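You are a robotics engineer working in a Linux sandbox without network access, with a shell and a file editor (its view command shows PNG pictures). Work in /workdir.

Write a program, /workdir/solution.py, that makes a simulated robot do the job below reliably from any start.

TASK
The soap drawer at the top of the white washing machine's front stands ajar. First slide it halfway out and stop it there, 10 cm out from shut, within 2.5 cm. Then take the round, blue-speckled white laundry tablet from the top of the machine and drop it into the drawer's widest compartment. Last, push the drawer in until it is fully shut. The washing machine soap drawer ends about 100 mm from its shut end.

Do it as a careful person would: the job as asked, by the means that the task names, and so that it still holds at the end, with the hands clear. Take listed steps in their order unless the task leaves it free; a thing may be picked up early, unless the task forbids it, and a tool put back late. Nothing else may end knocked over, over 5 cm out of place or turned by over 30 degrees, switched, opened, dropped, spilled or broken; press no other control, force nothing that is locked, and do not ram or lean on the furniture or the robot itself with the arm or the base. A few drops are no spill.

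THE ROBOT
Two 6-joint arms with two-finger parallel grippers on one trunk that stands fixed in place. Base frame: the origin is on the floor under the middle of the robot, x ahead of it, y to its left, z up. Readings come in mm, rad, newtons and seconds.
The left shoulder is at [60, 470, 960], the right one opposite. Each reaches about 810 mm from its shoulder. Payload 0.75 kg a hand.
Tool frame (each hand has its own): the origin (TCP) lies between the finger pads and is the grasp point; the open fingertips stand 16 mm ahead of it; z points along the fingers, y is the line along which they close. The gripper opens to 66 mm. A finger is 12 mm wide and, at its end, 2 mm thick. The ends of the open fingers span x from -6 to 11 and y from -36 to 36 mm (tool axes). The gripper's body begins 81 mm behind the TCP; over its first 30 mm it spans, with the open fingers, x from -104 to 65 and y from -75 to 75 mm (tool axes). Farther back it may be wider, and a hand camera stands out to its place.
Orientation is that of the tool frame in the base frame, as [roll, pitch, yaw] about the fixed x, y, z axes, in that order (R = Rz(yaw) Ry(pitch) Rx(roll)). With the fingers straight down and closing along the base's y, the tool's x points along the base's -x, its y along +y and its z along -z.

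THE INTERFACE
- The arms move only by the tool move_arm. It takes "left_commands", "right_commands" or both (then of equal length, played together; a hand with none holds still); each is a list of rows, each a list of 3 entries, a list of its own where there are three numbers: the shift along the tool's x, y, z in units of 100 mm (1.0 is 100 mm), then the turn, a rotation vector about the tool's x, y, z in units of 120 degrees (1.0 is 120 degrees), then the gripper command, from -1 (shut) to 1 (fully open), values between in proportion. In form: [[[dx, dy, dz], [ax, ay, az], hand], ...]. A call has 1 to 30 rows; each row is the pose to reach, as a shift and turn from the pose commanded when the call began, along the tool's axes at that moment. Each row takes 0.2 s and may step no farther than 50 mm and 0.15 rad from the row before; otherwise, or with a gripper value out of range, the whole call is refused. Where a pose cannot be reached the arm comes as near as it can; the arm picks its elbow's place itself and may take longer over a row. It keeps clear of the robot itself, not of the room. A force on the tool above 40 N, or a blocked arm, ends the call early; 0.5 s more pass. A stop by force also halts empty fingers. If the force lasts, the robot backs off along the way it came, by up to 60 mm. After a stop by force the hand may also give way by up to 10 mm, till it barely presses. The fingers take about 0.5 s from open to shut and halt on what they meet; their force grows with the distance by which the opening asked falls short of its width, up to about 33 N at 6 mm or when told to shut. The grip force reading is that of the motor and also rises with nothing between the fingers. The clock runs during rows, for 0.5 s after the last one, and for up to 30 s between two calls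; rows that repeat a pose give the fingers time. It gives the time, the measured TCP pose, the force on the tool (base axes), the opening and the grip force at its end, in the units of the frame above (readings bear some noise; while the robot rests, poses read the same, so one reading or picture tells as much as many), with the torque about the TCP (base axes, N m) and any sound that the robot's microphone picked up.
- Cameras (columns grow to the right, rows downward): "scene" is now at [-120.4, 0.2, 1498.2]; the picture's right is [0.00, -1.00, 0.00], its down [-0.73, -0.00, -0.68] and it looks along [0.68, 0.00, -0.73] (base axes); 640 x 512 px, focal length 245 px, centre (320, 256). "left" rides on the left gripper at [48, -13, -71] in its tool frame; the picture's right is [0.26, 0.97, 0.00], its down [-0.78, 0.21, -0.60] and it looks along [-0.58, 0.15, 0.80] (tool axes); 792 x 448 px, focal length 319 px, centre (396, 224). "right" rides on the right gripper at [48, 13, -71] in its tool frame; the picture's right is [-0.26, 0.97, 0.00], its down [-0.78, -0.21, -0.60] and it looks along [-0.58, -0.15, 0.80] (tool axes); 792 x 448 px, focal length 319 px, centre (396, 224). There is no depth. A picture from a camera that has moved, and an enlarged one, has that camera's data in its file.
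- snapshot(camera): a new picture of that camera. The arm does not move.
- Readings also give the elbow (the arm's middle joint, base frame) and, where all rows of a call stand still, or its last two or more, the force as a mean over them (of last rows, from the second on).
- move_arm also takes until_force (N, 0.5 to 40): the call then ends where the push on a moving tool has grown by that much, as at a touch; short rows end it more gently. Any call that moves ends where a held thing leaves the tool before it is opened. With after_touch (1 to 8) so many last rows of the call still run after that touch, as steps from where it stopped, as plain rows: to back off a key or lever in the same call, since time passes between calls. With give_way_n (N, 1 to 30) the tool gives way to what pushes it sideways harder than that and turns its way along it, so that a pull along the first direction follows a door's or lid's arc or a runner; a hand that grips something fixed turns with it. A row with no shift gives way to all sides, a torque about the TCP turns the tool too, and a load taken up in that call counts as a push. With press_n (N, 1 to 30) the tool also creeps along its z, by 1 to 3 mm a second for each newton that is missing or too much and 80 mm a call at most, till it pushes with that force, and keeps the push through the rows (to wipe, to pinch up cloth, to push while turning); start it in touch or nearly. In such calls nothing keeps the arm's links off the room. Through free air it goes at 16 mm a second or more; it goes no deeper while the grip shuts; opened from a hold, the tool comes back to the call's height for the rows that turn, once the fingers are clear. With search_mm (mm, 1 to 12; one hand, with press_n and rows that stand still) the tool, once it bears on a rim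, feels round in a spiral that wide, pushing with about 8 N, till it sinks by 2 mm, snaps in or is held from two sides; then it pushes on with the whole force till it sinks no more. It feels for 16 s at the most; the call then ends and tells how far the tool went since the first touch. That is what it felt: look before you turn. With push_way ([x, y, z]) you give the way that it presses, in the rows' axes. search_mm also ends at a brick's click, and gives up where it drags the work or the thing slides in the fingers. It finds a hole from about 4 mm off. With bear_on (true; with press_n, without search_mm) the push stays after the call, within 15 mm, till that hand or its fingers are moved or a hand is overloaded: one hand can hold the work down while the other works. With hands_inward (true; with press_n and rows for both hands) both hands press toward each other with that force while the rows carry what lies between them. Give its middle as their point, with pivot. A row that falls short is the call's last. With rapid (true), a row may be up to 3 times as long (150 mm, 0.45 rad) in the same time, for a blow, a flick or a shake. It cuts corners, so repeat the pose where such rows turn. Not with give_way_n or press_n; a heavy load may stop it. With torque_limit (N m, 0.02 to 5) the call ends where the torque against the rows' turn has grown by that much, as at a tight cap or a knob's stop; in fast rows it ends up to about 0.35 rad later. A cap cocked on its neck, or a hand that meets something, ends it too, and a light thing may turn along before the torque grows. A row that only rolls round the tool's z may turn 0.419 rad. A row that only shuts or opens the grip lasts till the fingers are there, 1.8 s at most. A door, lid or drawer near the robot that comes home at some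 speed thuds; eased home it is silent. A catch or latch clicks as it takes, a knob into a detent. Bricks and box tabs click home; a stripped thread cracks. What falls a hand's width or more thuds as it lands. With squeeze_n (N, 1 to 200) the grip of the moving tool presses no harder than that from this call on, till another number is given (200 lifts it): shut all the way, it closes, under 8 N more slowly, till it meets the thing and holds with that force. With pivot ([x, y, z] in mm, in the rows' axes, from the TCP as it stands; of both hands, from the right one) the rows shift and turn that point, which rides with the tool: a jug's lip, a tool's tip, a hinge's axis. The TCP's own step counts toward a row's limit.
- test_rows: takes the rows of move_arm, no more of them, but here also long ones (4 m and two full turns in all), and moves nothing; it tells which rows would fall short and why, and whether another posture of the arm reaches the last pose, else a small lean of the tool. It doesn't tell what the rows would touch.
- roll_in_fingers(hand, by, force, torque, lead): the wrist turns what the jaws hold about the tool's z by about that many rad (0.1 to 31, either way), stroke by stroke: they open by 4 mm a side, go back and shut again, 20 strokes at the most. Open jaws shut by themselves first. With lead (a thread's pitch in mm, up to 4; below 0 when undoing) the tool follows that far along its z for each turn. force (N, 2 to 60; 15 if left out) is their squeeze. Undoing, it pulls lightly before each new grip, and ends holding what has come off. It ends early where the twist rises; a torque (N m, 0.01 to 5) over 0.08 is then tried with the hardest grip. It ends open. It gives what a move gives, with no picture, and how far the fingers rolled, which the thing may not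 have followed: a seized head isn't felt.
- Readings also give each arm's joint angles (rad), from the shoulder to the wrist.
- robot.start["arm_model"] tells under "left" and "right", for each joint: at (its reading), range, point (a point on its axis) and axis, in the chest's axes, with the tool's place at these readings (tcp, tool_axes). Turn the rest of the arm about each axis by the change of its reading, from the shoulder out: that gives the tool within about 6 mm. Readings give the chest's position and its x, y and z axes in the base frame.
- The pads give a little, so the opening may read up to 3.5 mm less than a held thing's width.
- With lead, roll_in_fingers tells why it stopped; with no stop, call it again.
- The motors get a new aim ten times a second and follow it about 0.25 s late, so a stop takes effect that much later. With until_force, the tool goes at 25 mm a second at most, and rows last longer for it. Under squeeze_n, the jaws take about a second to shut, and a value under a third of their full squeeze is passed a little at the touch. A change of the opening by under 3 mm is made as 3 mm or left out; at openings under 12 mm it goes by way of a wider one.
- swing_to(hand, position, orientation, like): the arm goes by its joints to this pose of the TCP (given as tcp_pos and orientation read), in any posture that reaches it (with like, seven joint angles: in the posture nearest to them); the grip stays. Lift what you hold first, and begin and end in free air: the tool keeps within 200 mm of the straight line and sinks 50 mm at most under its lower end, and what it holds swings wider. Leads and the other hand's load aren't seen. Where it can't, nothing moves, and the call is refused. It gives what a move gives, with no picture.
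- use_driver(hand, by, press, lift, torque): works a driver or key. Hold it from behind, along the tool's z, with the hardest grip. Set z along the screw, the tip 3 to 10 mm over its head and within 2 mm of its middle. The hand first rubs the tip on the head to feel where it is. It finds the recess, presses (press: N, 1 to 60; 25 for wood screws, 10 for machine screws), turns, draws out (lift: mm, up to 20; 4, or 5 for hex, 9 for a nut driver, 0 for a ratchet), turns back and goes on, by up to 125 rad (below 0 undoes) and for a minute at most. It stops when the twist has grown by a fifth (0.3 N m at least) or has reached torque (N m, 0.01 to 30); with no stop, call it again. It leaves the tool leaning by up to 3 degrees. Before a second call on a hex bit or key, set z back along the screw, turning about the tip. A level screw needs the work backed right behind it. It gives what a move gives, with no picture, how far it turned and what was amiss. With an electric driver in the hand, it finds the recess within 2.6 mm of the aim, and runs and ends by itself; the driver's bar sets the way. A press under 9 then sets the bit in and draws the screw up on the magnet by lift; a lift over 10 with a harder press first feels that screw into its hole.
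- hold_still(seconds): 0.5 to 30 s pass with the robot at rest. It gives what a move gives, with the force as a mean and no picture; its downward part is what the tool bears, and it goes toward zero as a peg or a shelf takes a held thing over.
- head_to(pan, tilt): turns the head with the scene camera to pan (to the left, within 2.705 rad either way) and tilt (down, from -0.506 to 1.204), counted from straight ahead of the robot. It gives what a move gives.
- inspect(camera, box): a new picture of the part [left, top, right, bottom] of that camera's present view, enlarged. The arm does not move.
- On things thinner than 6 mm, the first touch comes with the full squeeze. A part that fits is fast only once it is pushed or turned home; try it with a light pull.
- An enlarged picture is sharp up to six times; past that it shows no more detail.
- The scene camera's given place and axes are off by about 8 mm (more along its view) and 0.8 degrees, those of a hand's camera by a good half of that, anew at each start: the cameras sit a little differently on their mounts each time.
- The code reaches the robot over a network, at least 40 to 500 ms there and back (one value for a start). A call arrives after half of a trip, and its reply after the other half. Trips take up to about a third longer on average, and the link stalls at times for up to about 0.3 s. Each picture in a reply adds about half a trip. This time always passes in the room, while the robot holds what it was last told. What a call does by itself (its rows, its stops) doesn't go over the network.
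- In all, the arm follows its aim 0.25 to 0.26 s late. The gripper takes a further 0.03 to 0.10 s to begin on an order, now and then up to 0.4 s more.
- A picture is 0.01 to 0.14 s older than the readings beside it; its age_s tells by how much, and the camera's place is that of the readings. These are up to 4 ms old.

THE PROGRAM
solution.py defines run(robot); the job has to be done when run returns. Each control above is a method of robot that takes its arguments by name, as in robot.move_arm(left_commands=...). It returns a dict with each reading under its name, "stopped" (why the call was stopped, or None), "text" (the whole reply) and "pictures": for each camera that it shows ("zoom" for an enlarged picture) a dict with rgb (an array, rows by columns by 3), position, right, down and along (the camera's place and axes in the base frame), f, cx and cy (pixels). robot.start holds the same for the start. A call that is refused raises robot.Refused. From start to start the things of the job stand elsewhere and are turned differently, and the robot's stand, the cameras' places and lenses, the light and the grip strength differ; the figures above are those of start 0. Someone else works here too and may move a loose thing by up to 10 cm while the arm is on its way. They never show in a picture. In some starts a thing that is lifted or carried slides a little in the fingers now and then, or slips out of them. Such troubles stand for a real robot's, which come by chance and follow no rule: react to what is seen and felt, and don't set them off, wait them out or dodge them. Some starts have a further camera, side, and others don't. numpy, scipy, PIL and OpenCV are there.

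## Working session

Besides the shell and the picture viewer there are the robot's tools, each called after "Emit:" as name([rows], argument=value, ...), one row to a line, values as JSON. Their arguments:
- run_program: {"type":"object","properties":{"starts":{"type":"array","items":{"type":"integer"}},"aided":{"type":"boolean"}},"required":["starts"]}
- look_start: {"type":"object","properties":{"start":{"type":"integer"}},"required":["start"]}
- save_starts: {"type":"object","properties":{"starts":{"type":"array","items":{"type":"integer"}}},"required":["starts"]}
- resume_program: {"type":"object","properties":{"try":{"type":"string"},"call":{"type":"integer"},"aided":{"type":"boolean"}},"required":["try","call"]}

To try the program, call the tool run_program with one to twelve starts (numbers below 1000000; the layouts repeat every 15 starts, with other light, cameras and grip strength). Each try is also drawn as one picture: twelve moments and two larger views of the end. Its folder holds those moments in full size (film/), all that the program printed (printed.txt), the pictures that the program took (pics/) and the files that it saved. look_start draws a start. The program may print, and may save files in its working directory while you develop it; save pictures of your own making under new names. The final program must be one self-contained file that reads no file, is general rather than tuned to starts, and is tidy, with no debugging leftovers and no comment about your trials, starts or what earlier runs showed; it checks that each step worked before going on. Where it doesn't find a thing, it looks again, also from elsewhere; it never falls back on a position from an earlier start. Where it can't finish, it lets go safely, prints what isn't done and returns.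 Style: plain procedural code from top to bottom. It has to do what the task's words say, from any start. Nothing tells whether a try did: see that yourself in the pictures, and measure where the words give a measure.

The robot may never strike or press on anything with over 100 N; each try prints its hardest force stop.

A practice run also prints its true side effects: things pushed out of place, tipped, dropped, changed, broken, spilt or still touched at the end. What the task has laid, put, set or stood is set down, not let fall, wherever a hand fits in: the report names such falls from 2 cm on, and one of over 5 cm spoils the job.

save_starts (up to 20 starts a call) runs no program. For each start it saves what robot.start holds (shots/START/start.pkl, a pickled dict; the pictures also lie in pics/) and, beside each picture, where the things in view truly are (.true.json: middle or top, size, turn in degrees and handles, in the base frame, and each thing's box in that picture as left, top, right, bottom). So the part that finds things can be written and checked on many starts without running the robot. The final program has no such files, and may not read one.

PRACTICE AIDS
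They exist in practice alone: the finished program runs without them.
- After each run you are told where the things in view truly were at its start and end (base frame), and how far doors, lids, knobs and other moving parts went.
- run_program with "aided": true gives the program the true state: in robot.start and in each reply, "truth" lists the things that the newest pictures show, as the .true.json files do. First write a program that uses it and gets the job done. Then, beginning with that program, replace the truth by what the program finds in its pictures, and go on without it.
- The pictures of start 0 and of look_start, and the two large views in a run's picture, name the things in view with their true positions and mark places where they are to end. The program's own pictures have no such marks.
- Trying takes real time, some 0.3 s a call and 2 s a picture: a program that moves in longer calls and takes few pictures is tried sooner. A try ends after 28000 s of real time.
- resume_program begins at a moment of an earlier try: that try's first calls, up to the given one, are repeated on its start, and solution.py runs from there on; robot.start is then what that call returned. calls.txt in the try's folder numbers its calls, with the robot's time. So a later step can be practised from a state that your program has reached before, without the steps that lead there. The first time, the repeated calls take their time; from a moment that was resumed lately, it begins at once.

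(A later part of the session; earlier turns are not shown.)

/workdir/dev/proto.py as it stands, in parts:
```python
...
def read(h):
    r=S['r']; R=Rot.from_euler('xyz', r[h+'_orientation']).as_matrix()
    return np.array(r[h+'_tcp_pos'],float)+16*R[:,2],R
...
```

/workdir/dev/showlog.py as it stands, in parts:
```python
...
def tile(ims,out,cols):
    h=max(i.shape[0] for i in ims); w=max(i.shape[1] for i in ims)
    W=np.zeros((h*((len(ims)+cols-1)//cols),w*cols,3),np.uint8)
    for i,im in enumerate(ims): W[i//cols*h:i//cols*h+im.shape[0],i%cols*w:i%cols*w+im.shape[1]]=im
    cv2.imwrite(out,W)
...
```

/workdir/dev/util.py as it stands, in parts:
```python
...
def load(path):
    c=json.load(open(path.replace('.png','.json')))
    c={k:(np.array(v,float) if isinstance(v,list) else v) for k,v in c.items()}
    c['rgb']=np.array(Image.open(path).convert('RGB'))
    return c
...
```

View /workdir/pics/a.png

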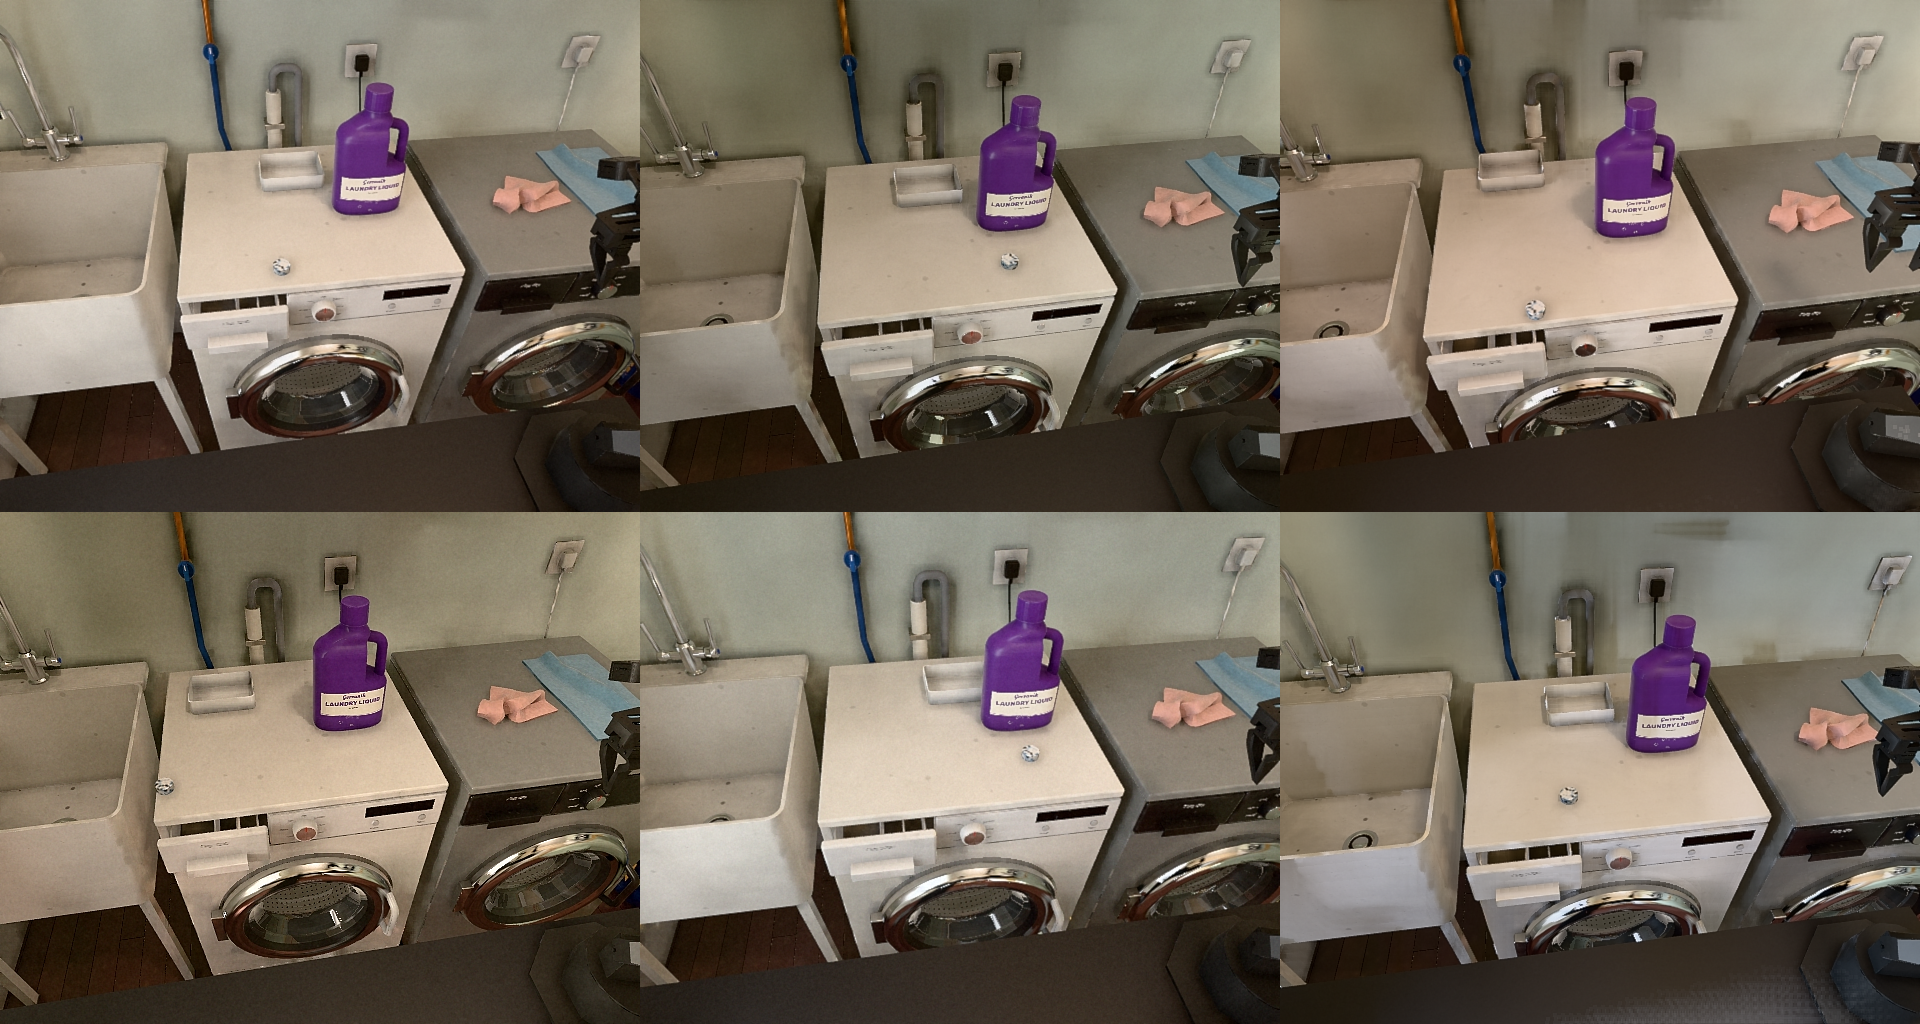

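```bash
cd /workdir; cat > dev/per.py <<'E'
import itertools
import cv2
import numpy as np
from scipy.spatial import cKDTree
from scipy.spatial.transform import Rotation

X, Y, Z = np.eye(3)
TOP = 850.0
SLAB = np.array([[0, -600, 828.5], [552, 0, TOP]])
BODY = np.array([[0, -598, 0], [552, -2, 828]])
PANEL = np.array([[-2, -217, 726], [16.5, -4.4, 825]])
HANDLE = np.array([[-28, -170, 743.4], [-2, -50, 766]])
DISPLAY = np.array([[-2.5, -574.5, 781.6], [-2.4, -426, 811.8]])
WALLS, RIM = (-27, -112.5, -156.5, -199), 815.0
RANDOM = np.random.default_rng(0)

def view_of(picture):
    axes = np.array([picture["right"], picture["down"], picture["along"]], float).T
    return dict(rgb=np.asarray(picture["rgb"]), eye=np.array(picture["position"], float),
                axes=Rotation.from_matrix(axes).as_matrix(), f=picture["f"], centre=np.array([picture["cx"], picture["cy"]], float))

def seen_from(view, origin, axes):
    return dict(view, eye=(view["eye"] - origin) @ axes, axes=axes.T @ view["axes"])

def project(view, points):
    local = (points - view["eye"]) @ view["axes"]
    return view["centre"] + view["f"] * local[..., :2] / np.maximum(local[..., 2:], 1.0)

def rays(view, pixels):
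    flat = (np.asarray(pixels, float) - view["centre"]) / view["f"]
    return np.concatenate([flat, np.ones_like(flat[..., :1])], -1) @ view["axes"].T

def unit(v):
    return v / np.maximum(np.linalg.norm(v, axis=-1, keepdims=True), 1e-9)

def picture_edges(view, masked, lo=0.012, hi=0.025):
    grey = cv2.GaussianBlur(np.log(view["rgb"].mean(2, dtype=np.float32) + 25), (0, 0), 1.2)
    gx, gy = (cv2.Sobel(grey, cv2.CV_32F, k, 1 - k) / 8 for k in (1, 0))
    found = cv2.Canny((gx * 1e4).astype(np.int16), (gy * 1e4).astype(np.int16), lo*1e4, hi*1e4, L2gradient=True)
    v, u = np.nonzero((found > 0) & ~masked)
    towards_dark = -unit(np.c_[gx[v, u], gy[v, u]])
    return np.c_[u, v] + 0.5, towards_dark

def box_outline(box, radius, eye, name=''):
    low, high = box[0] + radius, box[1] - radius
    for axis, side_a, side_b in itertools.product(range(3), (-1, 1), (-1, 1)):
        face_a, face_b = np.roll(np.eye(3)[axis], 1) * side_a, np.roll(np.eye(3)[axis], 2) * side_b
        start = np.where(face_a + face_b > 0, high, low)
        end = start + (high - low) * np.eye(3)[axis]
        if ((eye - start) @ face_a > radius) != ((eye - start) @ face_b > radius):
            out = unit(np.cross(end - start, start - eye))
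            out *= np.sign(out @ (face_a + face_b))
            yield start + radius * out, end + radius * out, out, name+''.join(('-' if v<0 else '+')+c for v,c in zip(face_a+face_b,'xyz') if v)

def blocked(eye, points, boxes):
    hit = np.zeros(len(points), bool)
    for box in boxes:
        reach = (box + [[1.6], [-1.6]] - eye)[:, None] / (points - eye + 1e-9)
        enter, leave = reach.min(0).max(1), reach.max(0).min(1)
        hit |= (enter < leave) & (enter < 1) & (leave > 0)
    return hit

def machine_edges(eye, opening):
    panel, handle = PANEL - opening * X, HANDLE - opening * X
    edges = [(*e, 0) for e in box_outline(SLAB, 4, eye,'slab')]
    edges += [(*e, 1) for e in box_outline(panel, 4, eye,'panel')]
    edges += [(*e, 1) for e in box_outline(handle, 0, eye,'handle')]
    if eye[0] < -100:
        edges += [(a, b, -dark, n, 0) for a, b, dark, n in box_outline(DISPLAY, 0, eye,'disp')]
    for y, side in itertools.product(WALLS, (-1.5, 1.5)):
        edges.append((np.array([28 - opening, y + side, RIM]), np.array([20, y + side, RIM]), Y * np.sign(side), f'wall{y}{"far" if (eye[1]-y)*side<0 else "near"}', 0))
    return edges, [SLAB, panel, handle, BODY+[[8,0,0],[0,0,-90]]]

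def sample_edges(view, edges, boxes, spacing):
    rows = []; names=[]
    height, width = view["rgb"].shape[:2]
    for start, end, dark, name, slides in edges:
        points = np.linspace(start, end, int(np.linalg.norm(end - start)) + 2)
        pixels = project(view, points)
        keep = ((points - view["eye"]) @ view["axes"][:, 2] > 25) & ~blocked(view["eye"], points, boxes)
        keep &= (np.abs(pixels - view["centre"]) < view["centre"] * 0 + [width * 2, height * 2]).all(1) | True
        keep &= ((pixels > -40) & (pixels < [width + 40, height + 40])).all(1)
        points, pixels = points[keep], pixels[keep]
        if len(points) < 3:
            continue
        run = np.linalg.norm(pixels - pixels[0], axis=1)
        if run[-1] < 4: continue
        normal = unit(pixels[-1] - pixels[0])[::-1] * [1, -1]
        normal *= np.sign(normal @ (project(view, points[0] + dark) - pixels[0]))
        for k in np.unique((run / spacing + 0.5).astype(int), return_index=True)[1][1:]:
            rows.append([*points[k], *normal, slides]); names.append(name)
    rows = np.array(rows).reshape(-1, 6)
    return rows[:, :3], rows[:, 3:5], rows[:, 5:], names

def match(view, found, masked, edges, boxes, pivot, spread, guesses, reach, spacing=8):
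    """spread: sigma of shift(3), turn(3), slide"""
    points, normals, slides, names = sample_edges(view, edges, boxes, spacing)
    tree = cKDTree(np.c_[found[0], 30 * found[1]])
    size = np.array(masked.shape[::-1])

    def place(x):
        turn = Rotation.from_rotvec(x[:, 3:6]).as_matrix()
        local = points - pivot - slides * X * x[:, None, 6:]
        return project(view, local @ turn.transpose(0, 2, 1) + pivot + x[:, None, :3])

    nudged = place(np.vstack([np.zeros(7), np.diag(spread) * 0.01]))
    slope = ((nudged[1:] - nudged[0]) * normals).sum(2).T * 100
    x = RANDOM.normal(size=(guesses, 7)); x[0] = 0
    for width in np.geomspace(reach, 1.5, 14):
        pixels = place(x * spread)
        cell = np.clip(pixels, 0, size - 1).astype(int)
        visible = (np.abs(pixels - size / 2) < size / 2 - 3).all(2) & ~masked[cell[..., 1], cell[..., 0]]
        near = tree.query(np.concatenate([pixels, np.broadcast_to(30 * normals, pixels.shape)], 2), eps=0.3)[1]
        gap = found[0][near] - pixels
        across = (gap * normals).sum(2)
        miss = across ** 2 + np.maximum((gap ** 2).sum(2) - across ** 2 - 9, 0)
        support = visible * ((found[1][near] * normals).sum(2) > 0.92) / (1 + miss / width ** 2) ** 2
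        score = (support - 0.25 * visible).sum(1) - (x ** 2).sum(1)
        weighted = support[:, None] * slope.T / width ** 2 / 4
        x = x + np.linalg.solve(weighted @ slope + np.eye(7), weighted @ across[..., None] - x[..., None])[..., 0]
        best = np.argsort(-score)[:max(1, int(len(x) * 0.75))]
        x = x[best]
    k = best[0]
    x = x[0] * spread
    turn = Rotation.from_rotvec(x[3:6]).as_matrix()
    placed = seen_from(view, pivot + x[:3] - turn @ pivot, turn)
    return placed, x[6], dict(q=support[k].sum() / max(visible[k].sum(), 1), n=visible[k].sum(), score=score[k], names=names, sup=support[k], vis=visible[k], pix=pixels[k], across=across[k])

def fit_machine(view, masked, opening, pivot, spread, guesses=200, reach=20):
    found = picture_edges(view, masked)
    for g, r, sp in ((guesses, reach, 14), (20, 5, 7)):
        view, slide, info = match(view, found, masked, *machine_edges(view["eye"], opening), pivot, np.array(spread,float)*(1 if g==guesses else .4), g, r, sp)
        opening += slide
    info['found']=found
    return view, opening, info

def draw(view, info, masked=None):
    im = view['rgb'][..., ::-1].copy()
    p = info['found'][0].astype(int); im[p[:,1],p[:,0]]=(255,150,0)
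    if masked is not None: im[masked]=im[masked]//2+np.array([60,0,60],np.uint8)
    for q,s,v in zip(info['pix'],info['sup'],info['vis']):
        if v: cv2.circle(im,(int(q[0]),int(q[1])),2,(0,255,0) if s>.3 else (0,0,255),-1)
    return im
E
cat > dev/data.py <<'E'
import pickle,glob,numpy as np
def logs(pat='runs/00[567]*/log.pkl'):
    for f in sorted(glob.glob(pat)):
        O,L=pickle.load(open(f,'rb'))
        if O is None: continue
        s=40
        for tag,cam,r,rep in L:
            d=[t for t in rep.get('truth',[]) if t['name']=='washing machine soap drawer']
            if d: s=d[0]['now']
            yield f.split('/')[1],np.array(O,float),s,tag,cam,r,rep
E
cat > /tmp/c.py <<'E'
import sys,time; sys.path.insert(0,'dev')
from per import *; from data import logs; from showlog import tile
ims=[]
for run,O,s,tag,cam,r,rep in logs():
    if tag in('wide','machine','drawer2') and cam=='zoom':
        v=seen_from(view_of(rep['pictures'][cam]),O,np.eye(3)); t=time.time()
        m=np.zeros(v['rgb'].shape[:2],bool)
        w,s2,info=fit_machine(v,m,s,np.array([0,-200,850.]),[8,8,8,.012,.012,.012,5],30,10)
        print(run,tag,s,round(s2,1),(w['eye']-v['eye']).round(1),np.degrees(Rotation.from_matrix(w['axes']@v['axes'].T).as_rotvec()).round(2),round(info['q'],2),info['n'],round(time.time()-t,2))
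        if run=='007_start7': ims.append(draw(w,info))
tile(ims,'pics/a.png',3)
E
python /tmp/c.py
```

```text
005_start2 machine 40.0 40.3 [-3.1  1.4 -2.5] [-0.03 -0.12 -0.34] 0.72 330 0.1
005_start2 drawer2 107.6 107.8 [-2.2  1.6 -3. ] [-0.05 -0.1  -0.29] 0.63 425 0.1
006_start11 machine 40.0 40.7 [ 0.8 -1.6  0. ] [-0.41  0.48 -0.19] 0.75 333 0.09
006_start11 drawer2 101.0 101.7 [-2.5 -0.4 -2.6] [-0.46  0.18 -0.24] 0.63 420 0.1
006_start5 machine 40.0 41.1 [-9.7 -6.2  5.7] [-0.23 -0.37  0.08] 0.74 327 0.08
006_start5 drawer2 102.4 102.8 [ -3.4 -10.4   8.4] [-0.02  0.02  0.27] 0.65 415 0.1
006_start8 machine 40.0 39.6 [-1.3  6.3 -4.8] [ 0.   -0.16  0.66] 0.67 332 0.1
006_start8 drawer2 104.2 104.4 [-2.9 12.5 -5.5] [-0.31 -0.27  0.42] 0.58 417 0.11
007_start0 wide 40.0 39.2 [-6.3  1.5  2.7] [-0.49 -0.34  0.37] 0.73 193 0.07
007_start0 machine 40.0 40.0 [-7.3  3.   4.1] [-0.68 -0.31  0.46] 0.74 327 0.08
007_start0 drawer2 95.6 95.6 [-3.5 -0.4  4.8] [-0.5  -0.11  0.65] 0.63 398 0.09
007_start1 wide 40.0 39.9 [0.8 3.6 7.5] [-0.06 -0.39 -0.04] 0.72 206 0.07
007_start1 machine 40.0 40.3 [0.8 5.7 7.6] [-0.18 -0.39 -0.08] 0.75 330 0.08
007_start1 drawer2 96.3 96.2 [3.8 4.6 8.4] [-0.14 -0.21  0.03] 0.61 411 0.09
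007_start12 wide 40.0 39.8 [-13.4  -5.9  -1.9] [ 0.16 -0.08  0.01] 0.67 216 0.06
007_start12 machine 40.0 40.0 [-13.2  -7.7   0.2] [0.2  0.01 0.09] 0.69 329 0.08
007_start12 drawer2 95.9 95.7 [-11.6  -8.2  -0.3] [0.21 0.07 0.21] 0.61 407 0.09
007_start13 wide 40.0 42.5 [4.3 6.8 2.2] [ 0.16 -0.53 -0.12] 0.59 203 0.07
007_start13 machine 40.0 41.1 [6.2 4.  1.7] [ 0.64 -0.55 -0.4 ] 0.74 336 0.08
007_start13 drawer2 106.3 107.2 [7.8 6.4 2. ] [ 0.48 -0.47 -0.42] 0.64 424 0.1
007_start4 wide 40.0 39.7 [  1.4   0.1 -11.2] [0.18 0.35 0.62] 0.7 207 0.06
007_start4 machine 40.0 40.3 [  1.5   0.2 -14.5] [0.07 0.23 0.74] 0.73 336 0.08
007_start4 drawer2 98.4 99.5 [ -7.3   7.5 -17.8] [-0.34 -0.36  0.49] 0.62 408 0.09
007_start7 wide 40.0 38.4 [-7.5  8.9  0.5] [-0.13 -0.34  0.6 ] 0.62 211 0.06
007_start7 machine 40.0 39.9 [-9.5 10.2 11.5] [-0.18  0.03  0.78] 0.76 328 0.08
007_start7 drawer2 101.0 101.0 [-9.5 10.4 12.3] [-0.24  0.05  0.84] 0.61 407 0.1
007_start9 wide 40.0 39.7 [-6.2  7.6  5.2] [ 0.16 -0.35 -0.13] 0.72 203 0.07
007_start9 machine 40.0 39.9 [-6.9  5.1  9.7] [ 0.25 -0.2  -0.02] 0.71 327 0.09
007_start9 drawer2 40.0 39.8 [-7.7  2.5  9.6] [ 0.34 -0.25  0.13] 0.68 309 0.09
```

View /workdir/pics/a.png

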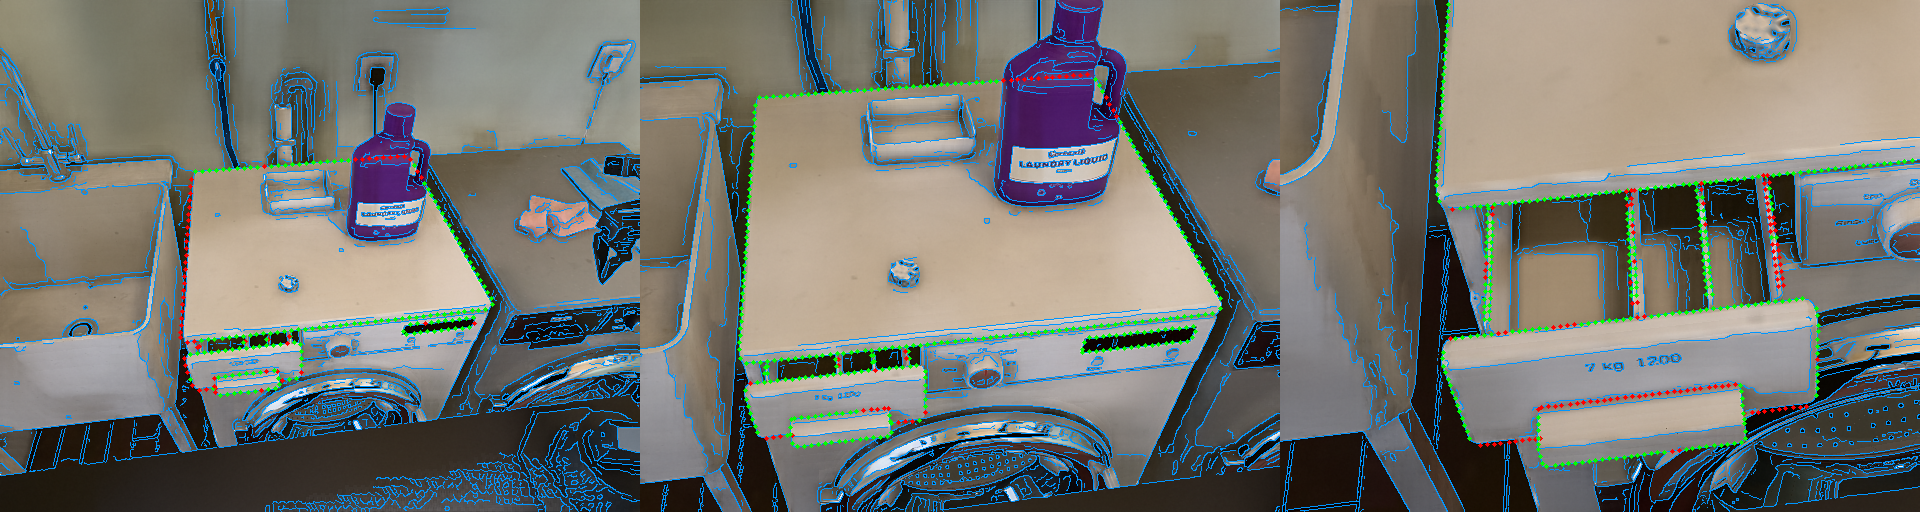

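```bash
cd /workdir; cat >> dev/per.py <<'E'

def tool_pose(reading, hand):
    axes = Rotation.from_euler("xyz", reading[hand + "_orientation"]).as_matrix()
    return np.array(reading[hand + "_tcp_pos"], float) + 16 * axes[:, 2], axes

# finger, origin at tip midpoint (z=0 at tip, negative behind), y from inner face outward
FP = np.array([[-4.5,0,1],[5,0,1],[5,2,1],[-17,0,-60],[19,18,-53]],float)
def finger_edges(eye,width,FP=None):
    FP=globals()['FP'] if FP is None else FP
    E=[]
    for s in (-1,1):
        P=(FP+[0,width/2,0])*[1,s,1]; mid=np.array([0,s*(width/2+6),-30])
        for i,j,n in ((0,3,'inner'),(2,4,'outer'),(0,1,'tip')):
            out=unit(np.cross(P[j]-P[i],P[i]-eye)); out*=np.sign(out@(mid-P[i]))
            E.append((P[i],P[j],out,n+str(s),0))
    return E
E
cat > /tmp/c.py <<'E'
import sys,time; sys.path.insert(0,'dev')
from per import *; from data import logs; from showlog import tile
ims=[];seen=set()
for run,O,s,tag,cam,r,rep in logs():
    if cam in('left','right'):
        w=r[cam+'_grip_width']; key=(cam,int(round(w/11)))
        if key in seen or tag in ('calib','tab_high'): continue
        seen.add(key)
        v=seen_from(view_of(rep['pictures'][cam]),*tool_pose(r,cam))
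        print(run,tag,cam,w,v['eye'].round(1),round(v['f'],1),v['centre'])
        im=(255*(v['rgb'][...,::-1]/255.)**.55).astype(np.uint8).copy()
        for a,b,*_ in finger_edges(v['eye'],w):
            p=project(v,np.array([a,b])).astype(int); cv2.line(im,tuple(p[0]),tuple(p[1]),(0,255,0),1)
        ims.append(im)
tile(ims[:6],'pics/a.png',2)
E
python /tmp/c.py
```

```text
005_start2 hover left 45.0 [ 48.6 -12.2 -86.8] 319.2 [396. 224.]
005_start2 tab_hover right 66.1 [ 48.6  12.3 -86.3] 319.2 [396. 224.]
005_start2 gripped right 0.0 [ 48.6  12.7 -86.3] 319.2 [396. 224.]
005_start2 released right 43.6 [ 48.8  12.7 -86.1] 319.2 [396. 224.]
005_start2 push_hover left 23.6 [ 46.8 -12.5 -87.2] 319.2 [396. 224.]
006_start11 gripped right 34.6 [ 49.1  12.4 -85.9] 319.2 [396. 224.]
006_start8 push_hover right 22.6 [ 48.5  12.2 -85.7] 319.2 [396. 224.]
007_start12 tab_hover left 66.1 [ 47.4 -13.8 -86.9] 319.2 [396. 224.]
007_start12 over left 34.2 [ 47.4 -13.6 -87.2] 319.2 [396. 224.]
007_start13 over left 0.0 [ 48.4 -13.6 -87.5] 319.2 [396. 224.]
```

View /workdir/pics/a.png

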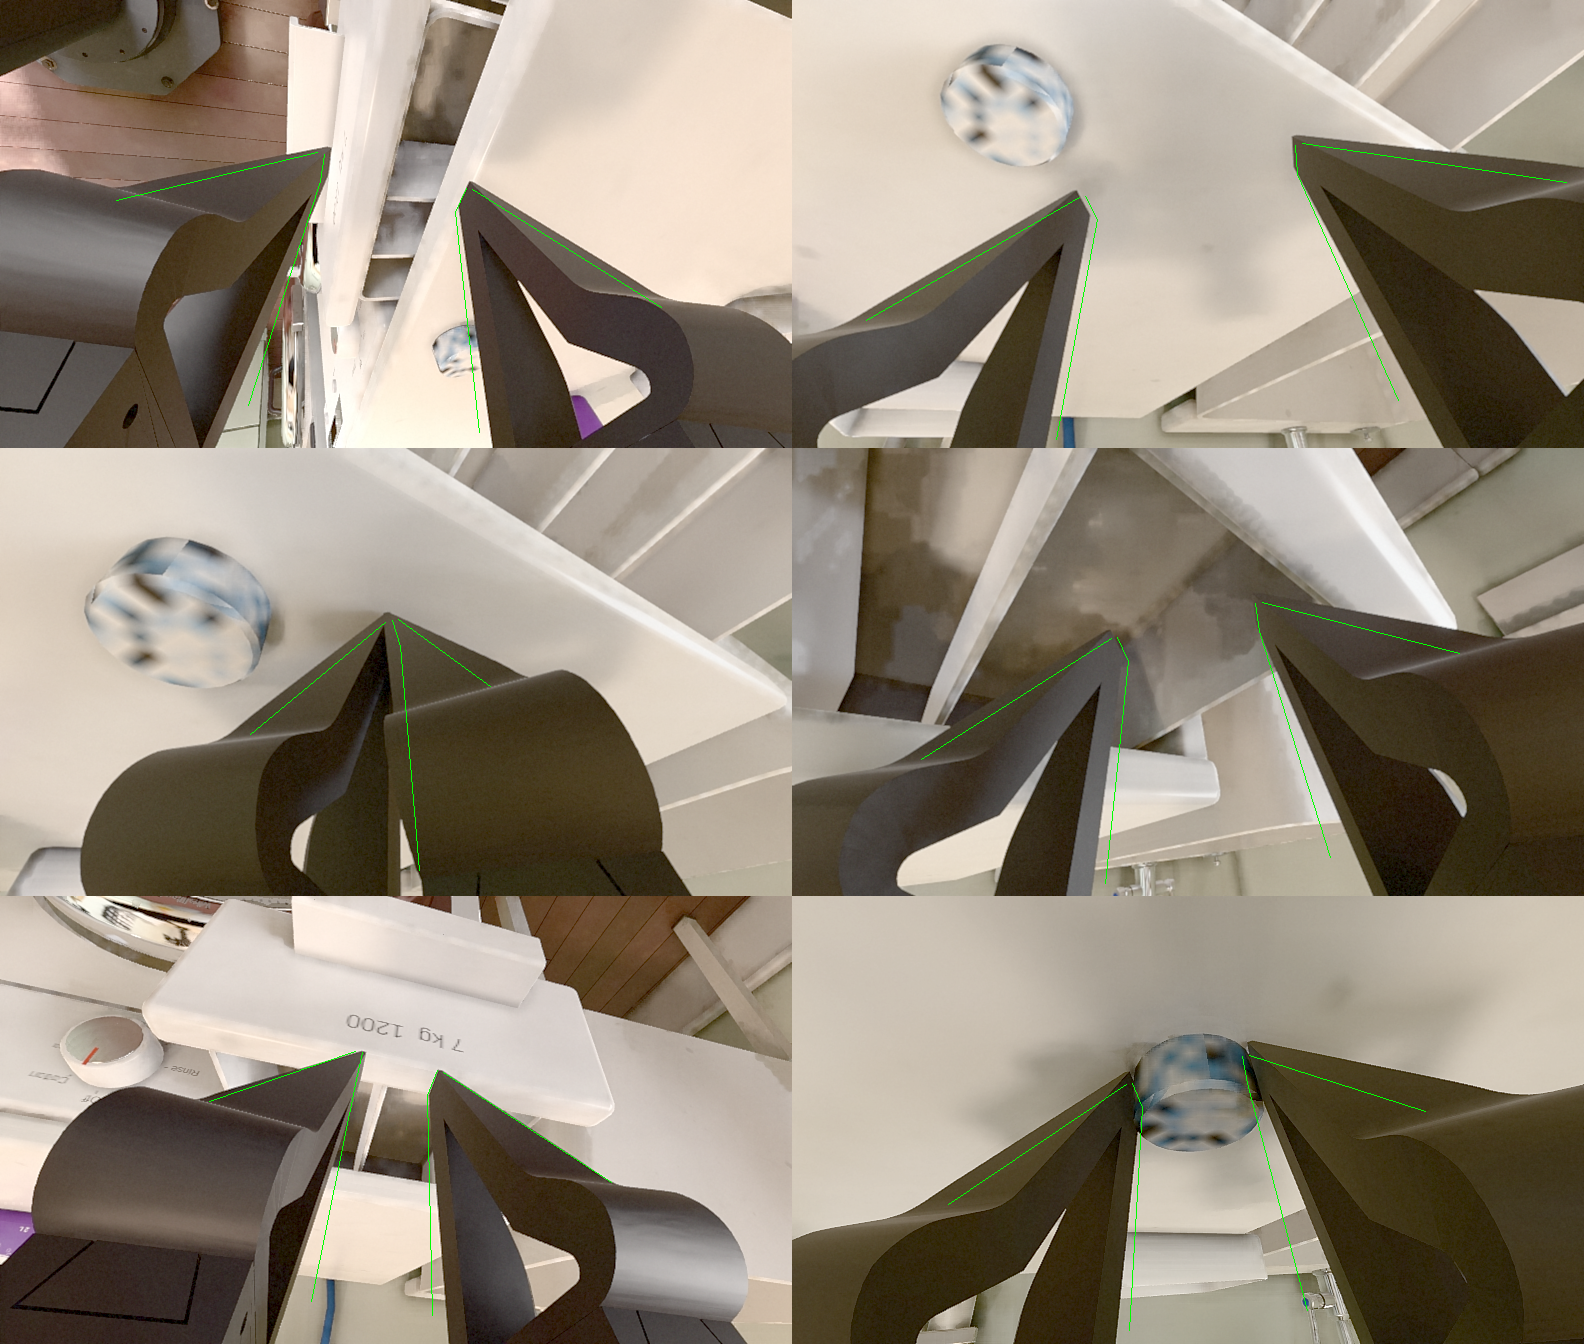

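```bash
cd /workdir; cat > dev/fingerfit.py <<'E'
import sys,time; sys.path.insert(0,'dev')
import per
from per import *; from data import logs; from showlog import tile
from scipy.optimize import least_squares
D=[]
for run,O,s,tag,cam,r,rep in logs():
    if cam in('left','right') and tag in('calib','tab_high','tab_hover','hover','push_hover','tab_low','after','in'):
        v=seen_from(view_of(rep['pictures'][cam]),*tool_pose(r,cam)); m=np.zeros(v['rgb'].shape[:2],bool)
        D.append(dict(key=(run,cam),v=v,w=r[cam+'_grip_width'],found=picture_edges(v,m,.05,.1),m=m,tag=tag))
keys=sorted({d['key'] for d in D})
for k in keys:
    vs=[d['v'] for d in D if d['key']==k]; eye=np.mean([v['eye'] for v in vs],0); ax=Rotation.from_matrix([v['axes'] for v in vs]).mean().as_matrix()
    print(k,eye.round(1),np.std([v['eye'] for v in vs],0).round(1),round(vs[0]['f'],1))
    for v in vs: v['eye']=eye; v['axes']=ax
def shape(q): return np.array([[q[0],q[6],q[2]],[q[1],q[6],q[2]],[q[1],q[7],q[2]],[q[3],q[6],-60],[q[4],q[5],-53]])
q=np.array([-4.5,5,1,-17,19,18,0,2.]); Xs=np.zeros((len(keys),6))
def mv(v,x):
    return dict(v,eye=v['eye']+x[:3],axes=Rotation.from_rotvec(x[3:]).as_matrix()@v['axes'])
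for it in range(3):
    per.FP=shape(q)
    for d in D:
        v=d['v']; w,_,info=match(v,d['found'],d['m'],finger_edges(v['eye'],d['w']),[],v['eye'],np.array([3,3,3,.01,.01,.01,1]),30,10,4)
        ok=info['sup']>.15; n=np.array(info['names'])
        t=cKDTree(d['found'][0]); d['obs']={k:d['found'][0][t.query(info['pix'][ok&(n==k)])[1]] for k in set(n[ok])}; d['q']=info['q']
    def res(z):
        q=z[:8]; xs=z[8:].reshape(-1,6); r=[(xs/[2.5,2.5,2.5,.005,.005,.005]).ravel()*3]
        for d in D:
            if d['q']<.4: continue
            v=mv(d['v'],xs[keys.index(d['key'])])
            for a,b,_,n,_ in finger_edges(v['eye'],d['w'],shape(q)):
                if n in d['obs']:
                    p=project(v,np.array([a,b])); nn=unit(p[1]-p[0])[::-1]*[1,-1]; r.append((d['obs'][n]-p[0])@nn*.5)
        return np.concatenate(r)
    o=least_squares(res,np.r_[q,Xs.ravel()],loss='soft_l1',max_nfev=6,x_scale=np.r_[np.ones(8),np.tile([1,1,1,.005,.005,.005],len(keys))])
    q=o.x[:8]; Xs=o.x[8:].reshape(-1,6); print(q.round(2),np.median(np.abs(o.fun)),np.round(np.percentile([d['q'] for d in D],[5,25,50,90]),2))
for k,x in zip(keys,Xs): print(k,x[:3].round(1),np.degrees(x[3:]).round(2))
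import pickle; pickle.dump(dict(zip(keys,Xs)),open('dev/mounts.pkl','wb'))
E
time python dev/fingerfit.py
```

```text
('005_start2', 'left') [ 47.7 -12.1 -86.9] [0.8 0.3 0.3] 319.2
('005_start2', 'right') [ 48.5  12.4 -86.2] [0.1 0.1 0.7] 319.2
('006_start11', 'left') [ 47.7 -12.2 -86.7] [0.9 0.3 0.5] 319.2
('006_start11', 'right') [ 48.7  12.6 -86.2] [0.1 0.1 0.5] 319.2
('006_start5', 'left') [ 47.6 -11.6 -87.2] [0.9 0.2 0.3] 319.2
('006_start5', 'right') [ 48.7  12.1 -85.9] [0.2 0.2 0.8] 319.2
('006_start8', 'right') [ 48.6  12.6 -85.4] [0.5 0.6 0.3] 319.2
('007_start0', 'left') [ 48.4 -13.5 -87.6] [0.5 0.4 0.1] 319.2
('007_start0', 'right') [ 47.8  13.  -85.4] [0.4 0.3 0.2] 319.2
('007_start1', 'left') [ 47.7 -12.3 -86.9] [1.  0.8 0.2] 319.2
('007_start1', 'right') [ 48.3  12.4 -85.6] [0.7 0.2 0.5] 319.2
('007_start12', 'left') [ 47.1 -13.7 -87.5] [0.7 0.6 0.3] 319.2
('007_start13', 'left') [ 48.4 -13.4 -87.4] [0.3 0.2 0.3] 319.2
('007_start4', 'left') [ 47.2 -13.  -87. ] [0.2 0.9 0.3] 319.2
('007_start4', 'right') [ 47.6  12.4 -84.3] [0.1 0.3 0.4] 319.2
('007_start7', 'left') [ 48.2 -12.5 -87.2] [0.7 0.3 0.1] 319.2
('007_start7', 'right') [ 48.   12.3 -85.8] [0.5 0.1 0.2] 319.2
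('007_start9', 'left') [ 47.8 -13.8 -87.6] [1.1 0.6 0.5] 319.2
[ -3.61   7.2    1.68 -16.36  21.12  20.27   1.66   3.23] 1.2044280063941781 [0.31 0.42 0.54 0.68]
[ -3.58   6.79   1.2  -16.13  19.75  20.99   1.83   3.06] 0.47722264134834197 [0.37 0.45 0.55 0.66]
[ -5.69   6.78   6.21 -18.31  18.84  25.42   3.21  -0.27] 0.24658932992499483 [0.38 0.5  0.59 0.73]
('005_start2', 'left') [ 3.5 -1.2 -3.8] [-0.34 -0.02  0.21]
('005_start2', 'right') [0.6 0.2 0.2] [-0.51 -0.27 -0.05]
('006_start11', 'left') [ 5.  -3.1 -0.8] [-0.05  0.19  0.31]
('006_start11', 'right') [-1.1 -2.4  2.9] [-0.34 -0.59 -0.12]
('006_start5', 'left') [ 3.6 -0.6 -6.5] [-0.65 -0.07  0.03]
('006_start5', 'right') [-5.1 -0.1  0.3] [-0.35  0.03 -0.4 ]
('006_start8', 'right') [-2.5 -0.3 -1. ] [-0.73  0.05 -0.03]
('007_start0', 'left') [-1.2 -0.5  4.3] [-0.06  0.42 -0.56]
('007_start0', 'right') [-2.9 -0.5  0.5] [-0.18  0.48 -0.65]
('007_start1', 'left') [0.3 0.1 1.3] [ 0.03 -0.31 -0.33]
('007_start1', 'right') [-3.5 -0.3  3. ] [-0.34 -0.02 -0.39]
('007_start12', 'left') [0.5 2.7 6.4] [ 0.12  0.16 -0.46]
('007_start13', 'left') [ 2.4  3.6 -1.3] [0.47 0.37 0.02]
('007_start4', 'left') [-0.  -0.9 -2.1] [ 0.29  0.14 -0.08]
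('007_start4', 'right') [12.6  2.7 -7.5] [ 0.07 -0.41 -0.75]
('007_start7', 'left') [-1.4 -3.  -0.6] [ 0.4  -0.09 -0.31]
('007_start7', 'right') [-4.8 -0.7  3.2] [-0.73 -0.26  0.12]
('007_start9', 'left') [ 0.2  3.4 -1.1] [-0.52  0.47 -0.1 ]
real	0m44.667s
user	0m46.431s
sys	0m0.444s
```

```bash
cd /workdir; cat > /tmp/c.py <<'E'
import sys,time; sys.path.insert(0,'dev')
from per import *; from data import logs; from showlog import tile
ims=[];seen=set()
for run,O,s,tag,cam,r,rep in logs():
    if cam in('left','right') and tag in('tab_hover',) and (run,cam) not in seen:
        seen.add((run,cam))
        v=seen_from(view_of(rep['pictures'][cam]),*tool_pose(r,cam)); w=r[cam+'_grip_width']
        row=[]
        for sg in(-1,1):
            c=project(v,np.array([0,sg*33.,0])).astype(int); o=c-[35,35]
            im=(255*(v['rgb'][o[1]:o[1]+70,o[0]:o[0]+70,::-1]/255.)**.5).astype(np.uint8); im=cv2.resize(im,None,fx=4,fy=4,interpolation=cv2.INTER_CUBIC)
            for P in ([-5,33,0],[5,33,0],[5,35,0],[-5,35,0]):
                p=(project(v,np.array(P)*[1,sg,1.])-o)*4; cv2.circle(im,tuple(p.astype(int)),2,(0,255,0),-1)
            row.append(im)
        im=np.hstack(row); cv2.putText(im,run+cam,(5,15),0,.5,(0,0,255),1); ims.append(im)
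tile(ims[:12],'pics/a.png',3)
E
python /tmp/c.py
```

```text
(no output)
```

View /workdir/pics/a.png

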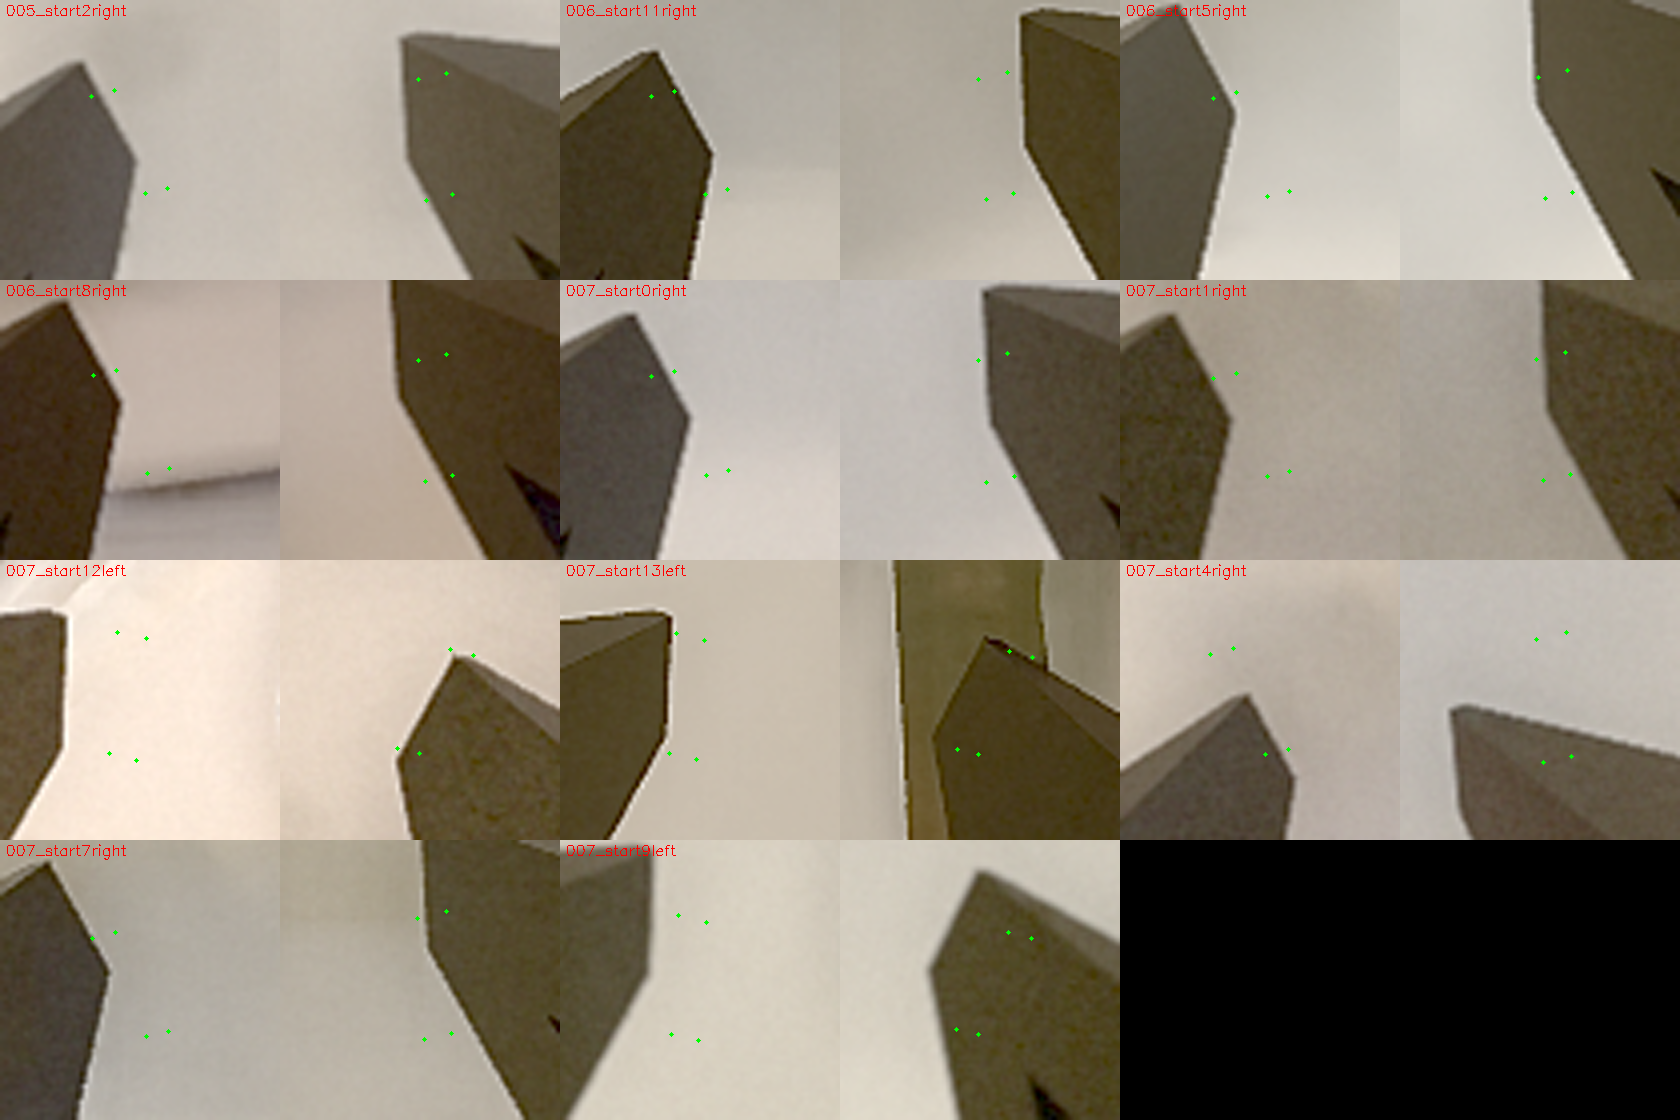

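```bash
cd /workdir; python - <<'E'
s=open('dev/fingerfit.py').read()
s=s.replace("def shape(q): return np.array([[q[0],q[6],q[2]],[q[1],q[6],q[2]],[q[1],q[7],q[2]],[q[3],q[6],-60],[q[4],q[5],-53]])","def shape(q): return np.array([[q[0],q[6],0],[q[1],q[6],0],[q[1],q[7],0],[q[3],q[2],-60],[q[4],q[5],-53]])")
s=s.replace("q=np.array([-4.5,5,1,-17,19,18,0,2.])","q=np.array([-2.5,7.5,1.5,-16,20,21,1.3,3.])")
s=s.replace("np.array([3,3,3,.01,.01,.01,1]),30,10,4)","np.array([3,3,3,.005,.005,.005,1]),80,20,4)")
s=s.replace("    for d in D:\n        v=d['v']; w,_,info","    for d in D:\n        v=d['v']; w,_,info")
s=s.replace("ok=info['sup']>.15","d['sh']=w['eye']-v['eye']; ok=info['sup']>.15")
s=s.replace("    def res(z):","    if it==0: Xs[:,:3]=[np.median([d['sh'] for d in D if d['key']==k],0) for k in keys]\n    def res(z):")
s=s.replace("    print(k,eye.round(1)","    0 and print(k,eye.round(1)")
s+="""
for k,x in zip(keys,Xs): print(k,np.array([[d['w'],*d['sh'],d['q']] for d in D if d['key']==k]).round(1).tolist()) if k[0] in('005_start2','007_start9') else 0
"""
open('dev/fingerfit.py','w').write(s)
E
time python dev/fingerfit.py
```

```text
[ -2.14   8.06   4.22 -19.62  19.24  24.28   1.02   2.4 ] 0.14679265053666163 [0.34 0.42 0.54 0.67]
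[ -1.63   8.41   5.63 -22.06  19.19  25.05   0.43   2.02] 0.1326689704872031 [0.45 0.57 0.69 0.79]
[ -1.25   8.61   6.03 -22.81  19.27  25.28   0.13   1.93] 0.13738797747899145 [0.54 0.69 0.83 0.89]
('005_start2', 'left') [ 4.1 -1.  -4.7] [ 0.05 -0.    0.21]
('005_start2', 'right') [ 0.9  0.7 -0.1] [-0.3  -0.17  0.11]
('006_start11', 'left') [ 5.8 -3.7 -2.5] [0.39 0.14 0.08]
('006_start11', 'right') [-1.1 -1.6  3.1] [ 0.15 -0.41  0.19]
('006_start5', 'left') [ 3.4  0.2 -4.3] [-0.31 -0.18  0.15]
('006_start5', 'right') [-4.9  0.6  1. ] [ 0.14  0.06 -0.15]
('006_start8', 'right') [-2.1  0.7 -0.9] [-0.19 -0.03  0.27]
('007_start0', 'left') [-1.4  1.   6.8] [ 0.03  0.32 -0.1 ]
('007_start0', 'right') [-2.8  0.7  1.3] [ 0.61  0.42 -0.23]
('007_start1', 'left') [0.5 0.4 2.1] [-0.03 -0.38 -0.24]
('007_start1', 'right') [-3.3  0.4  3.5] [ 0.2  -0.04 -0.11]
('007_start12', 'left') [0.5 2.8 7.4] [-0.11  0.18 -0.46]
('007_start13', 'left') [ 3.4  2.3 -0.7] [ 0.05 -0.16 -0.41]
('007_start4', 'left') [ 0.2 -1.1 -1.6] [ 0.18  0.07 -0.16]
('007_start4', 'right') [10.2  2.  -1.6] [ 0.37  0.03 -0.58]
('007_start7', 'left') [-1.  -3.  -0.8] [ 0.3  -0.06 -0.28]
('007_start7', 'right') [-4.8  0.4  3.2] [ 0.02 -0.03  0.43]
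('007_start9', 'left') [ 0.4  3.6 -0.5] [-0.56  0.46 -0.06]
('005_start2', 'left') [[66.1, 4.4, -1.5, -5.8, 0.9], [45.0, 1.8, 0.8, 1.0, 0.6], [45.0, 4.1, -1.6, -5.4, 0.8], [23.6, 1.8, -0.2, 0.7, 0.6]]
('005_start2', 'right') [[66.1, 0.8, 0.7, -0.6, 0.9], [66.1, 0.8, 0.7, -0.5, 0.9], [65.9, 0.7, 0.7, -0.4, 0.8], [43.6, 0.8, 0.7, -0.5, 0.8]]
('007_start9', 'left') [[66.0, 0.7, 4.2, -0.9, 0.9], [45.0, 0.5, 4.1, -0.7, 0.7], [44.7, 0.8, 4.0, -1.3, 0.7], [66.0, 0.7, 4.2, -1.0, 0.8], [66.0, 0.6, 4.1, -1.0, 0.9], [65.8, 0.5, 4.2, -0.6, 0.9], [43.9, 0.5, 4.2, -0.5, 0.8], [22.9, 0.1, 4.2, 0.6, 0.6]]
real	0m58.395s
user	1m0.572s
sys	0m0.463s
```

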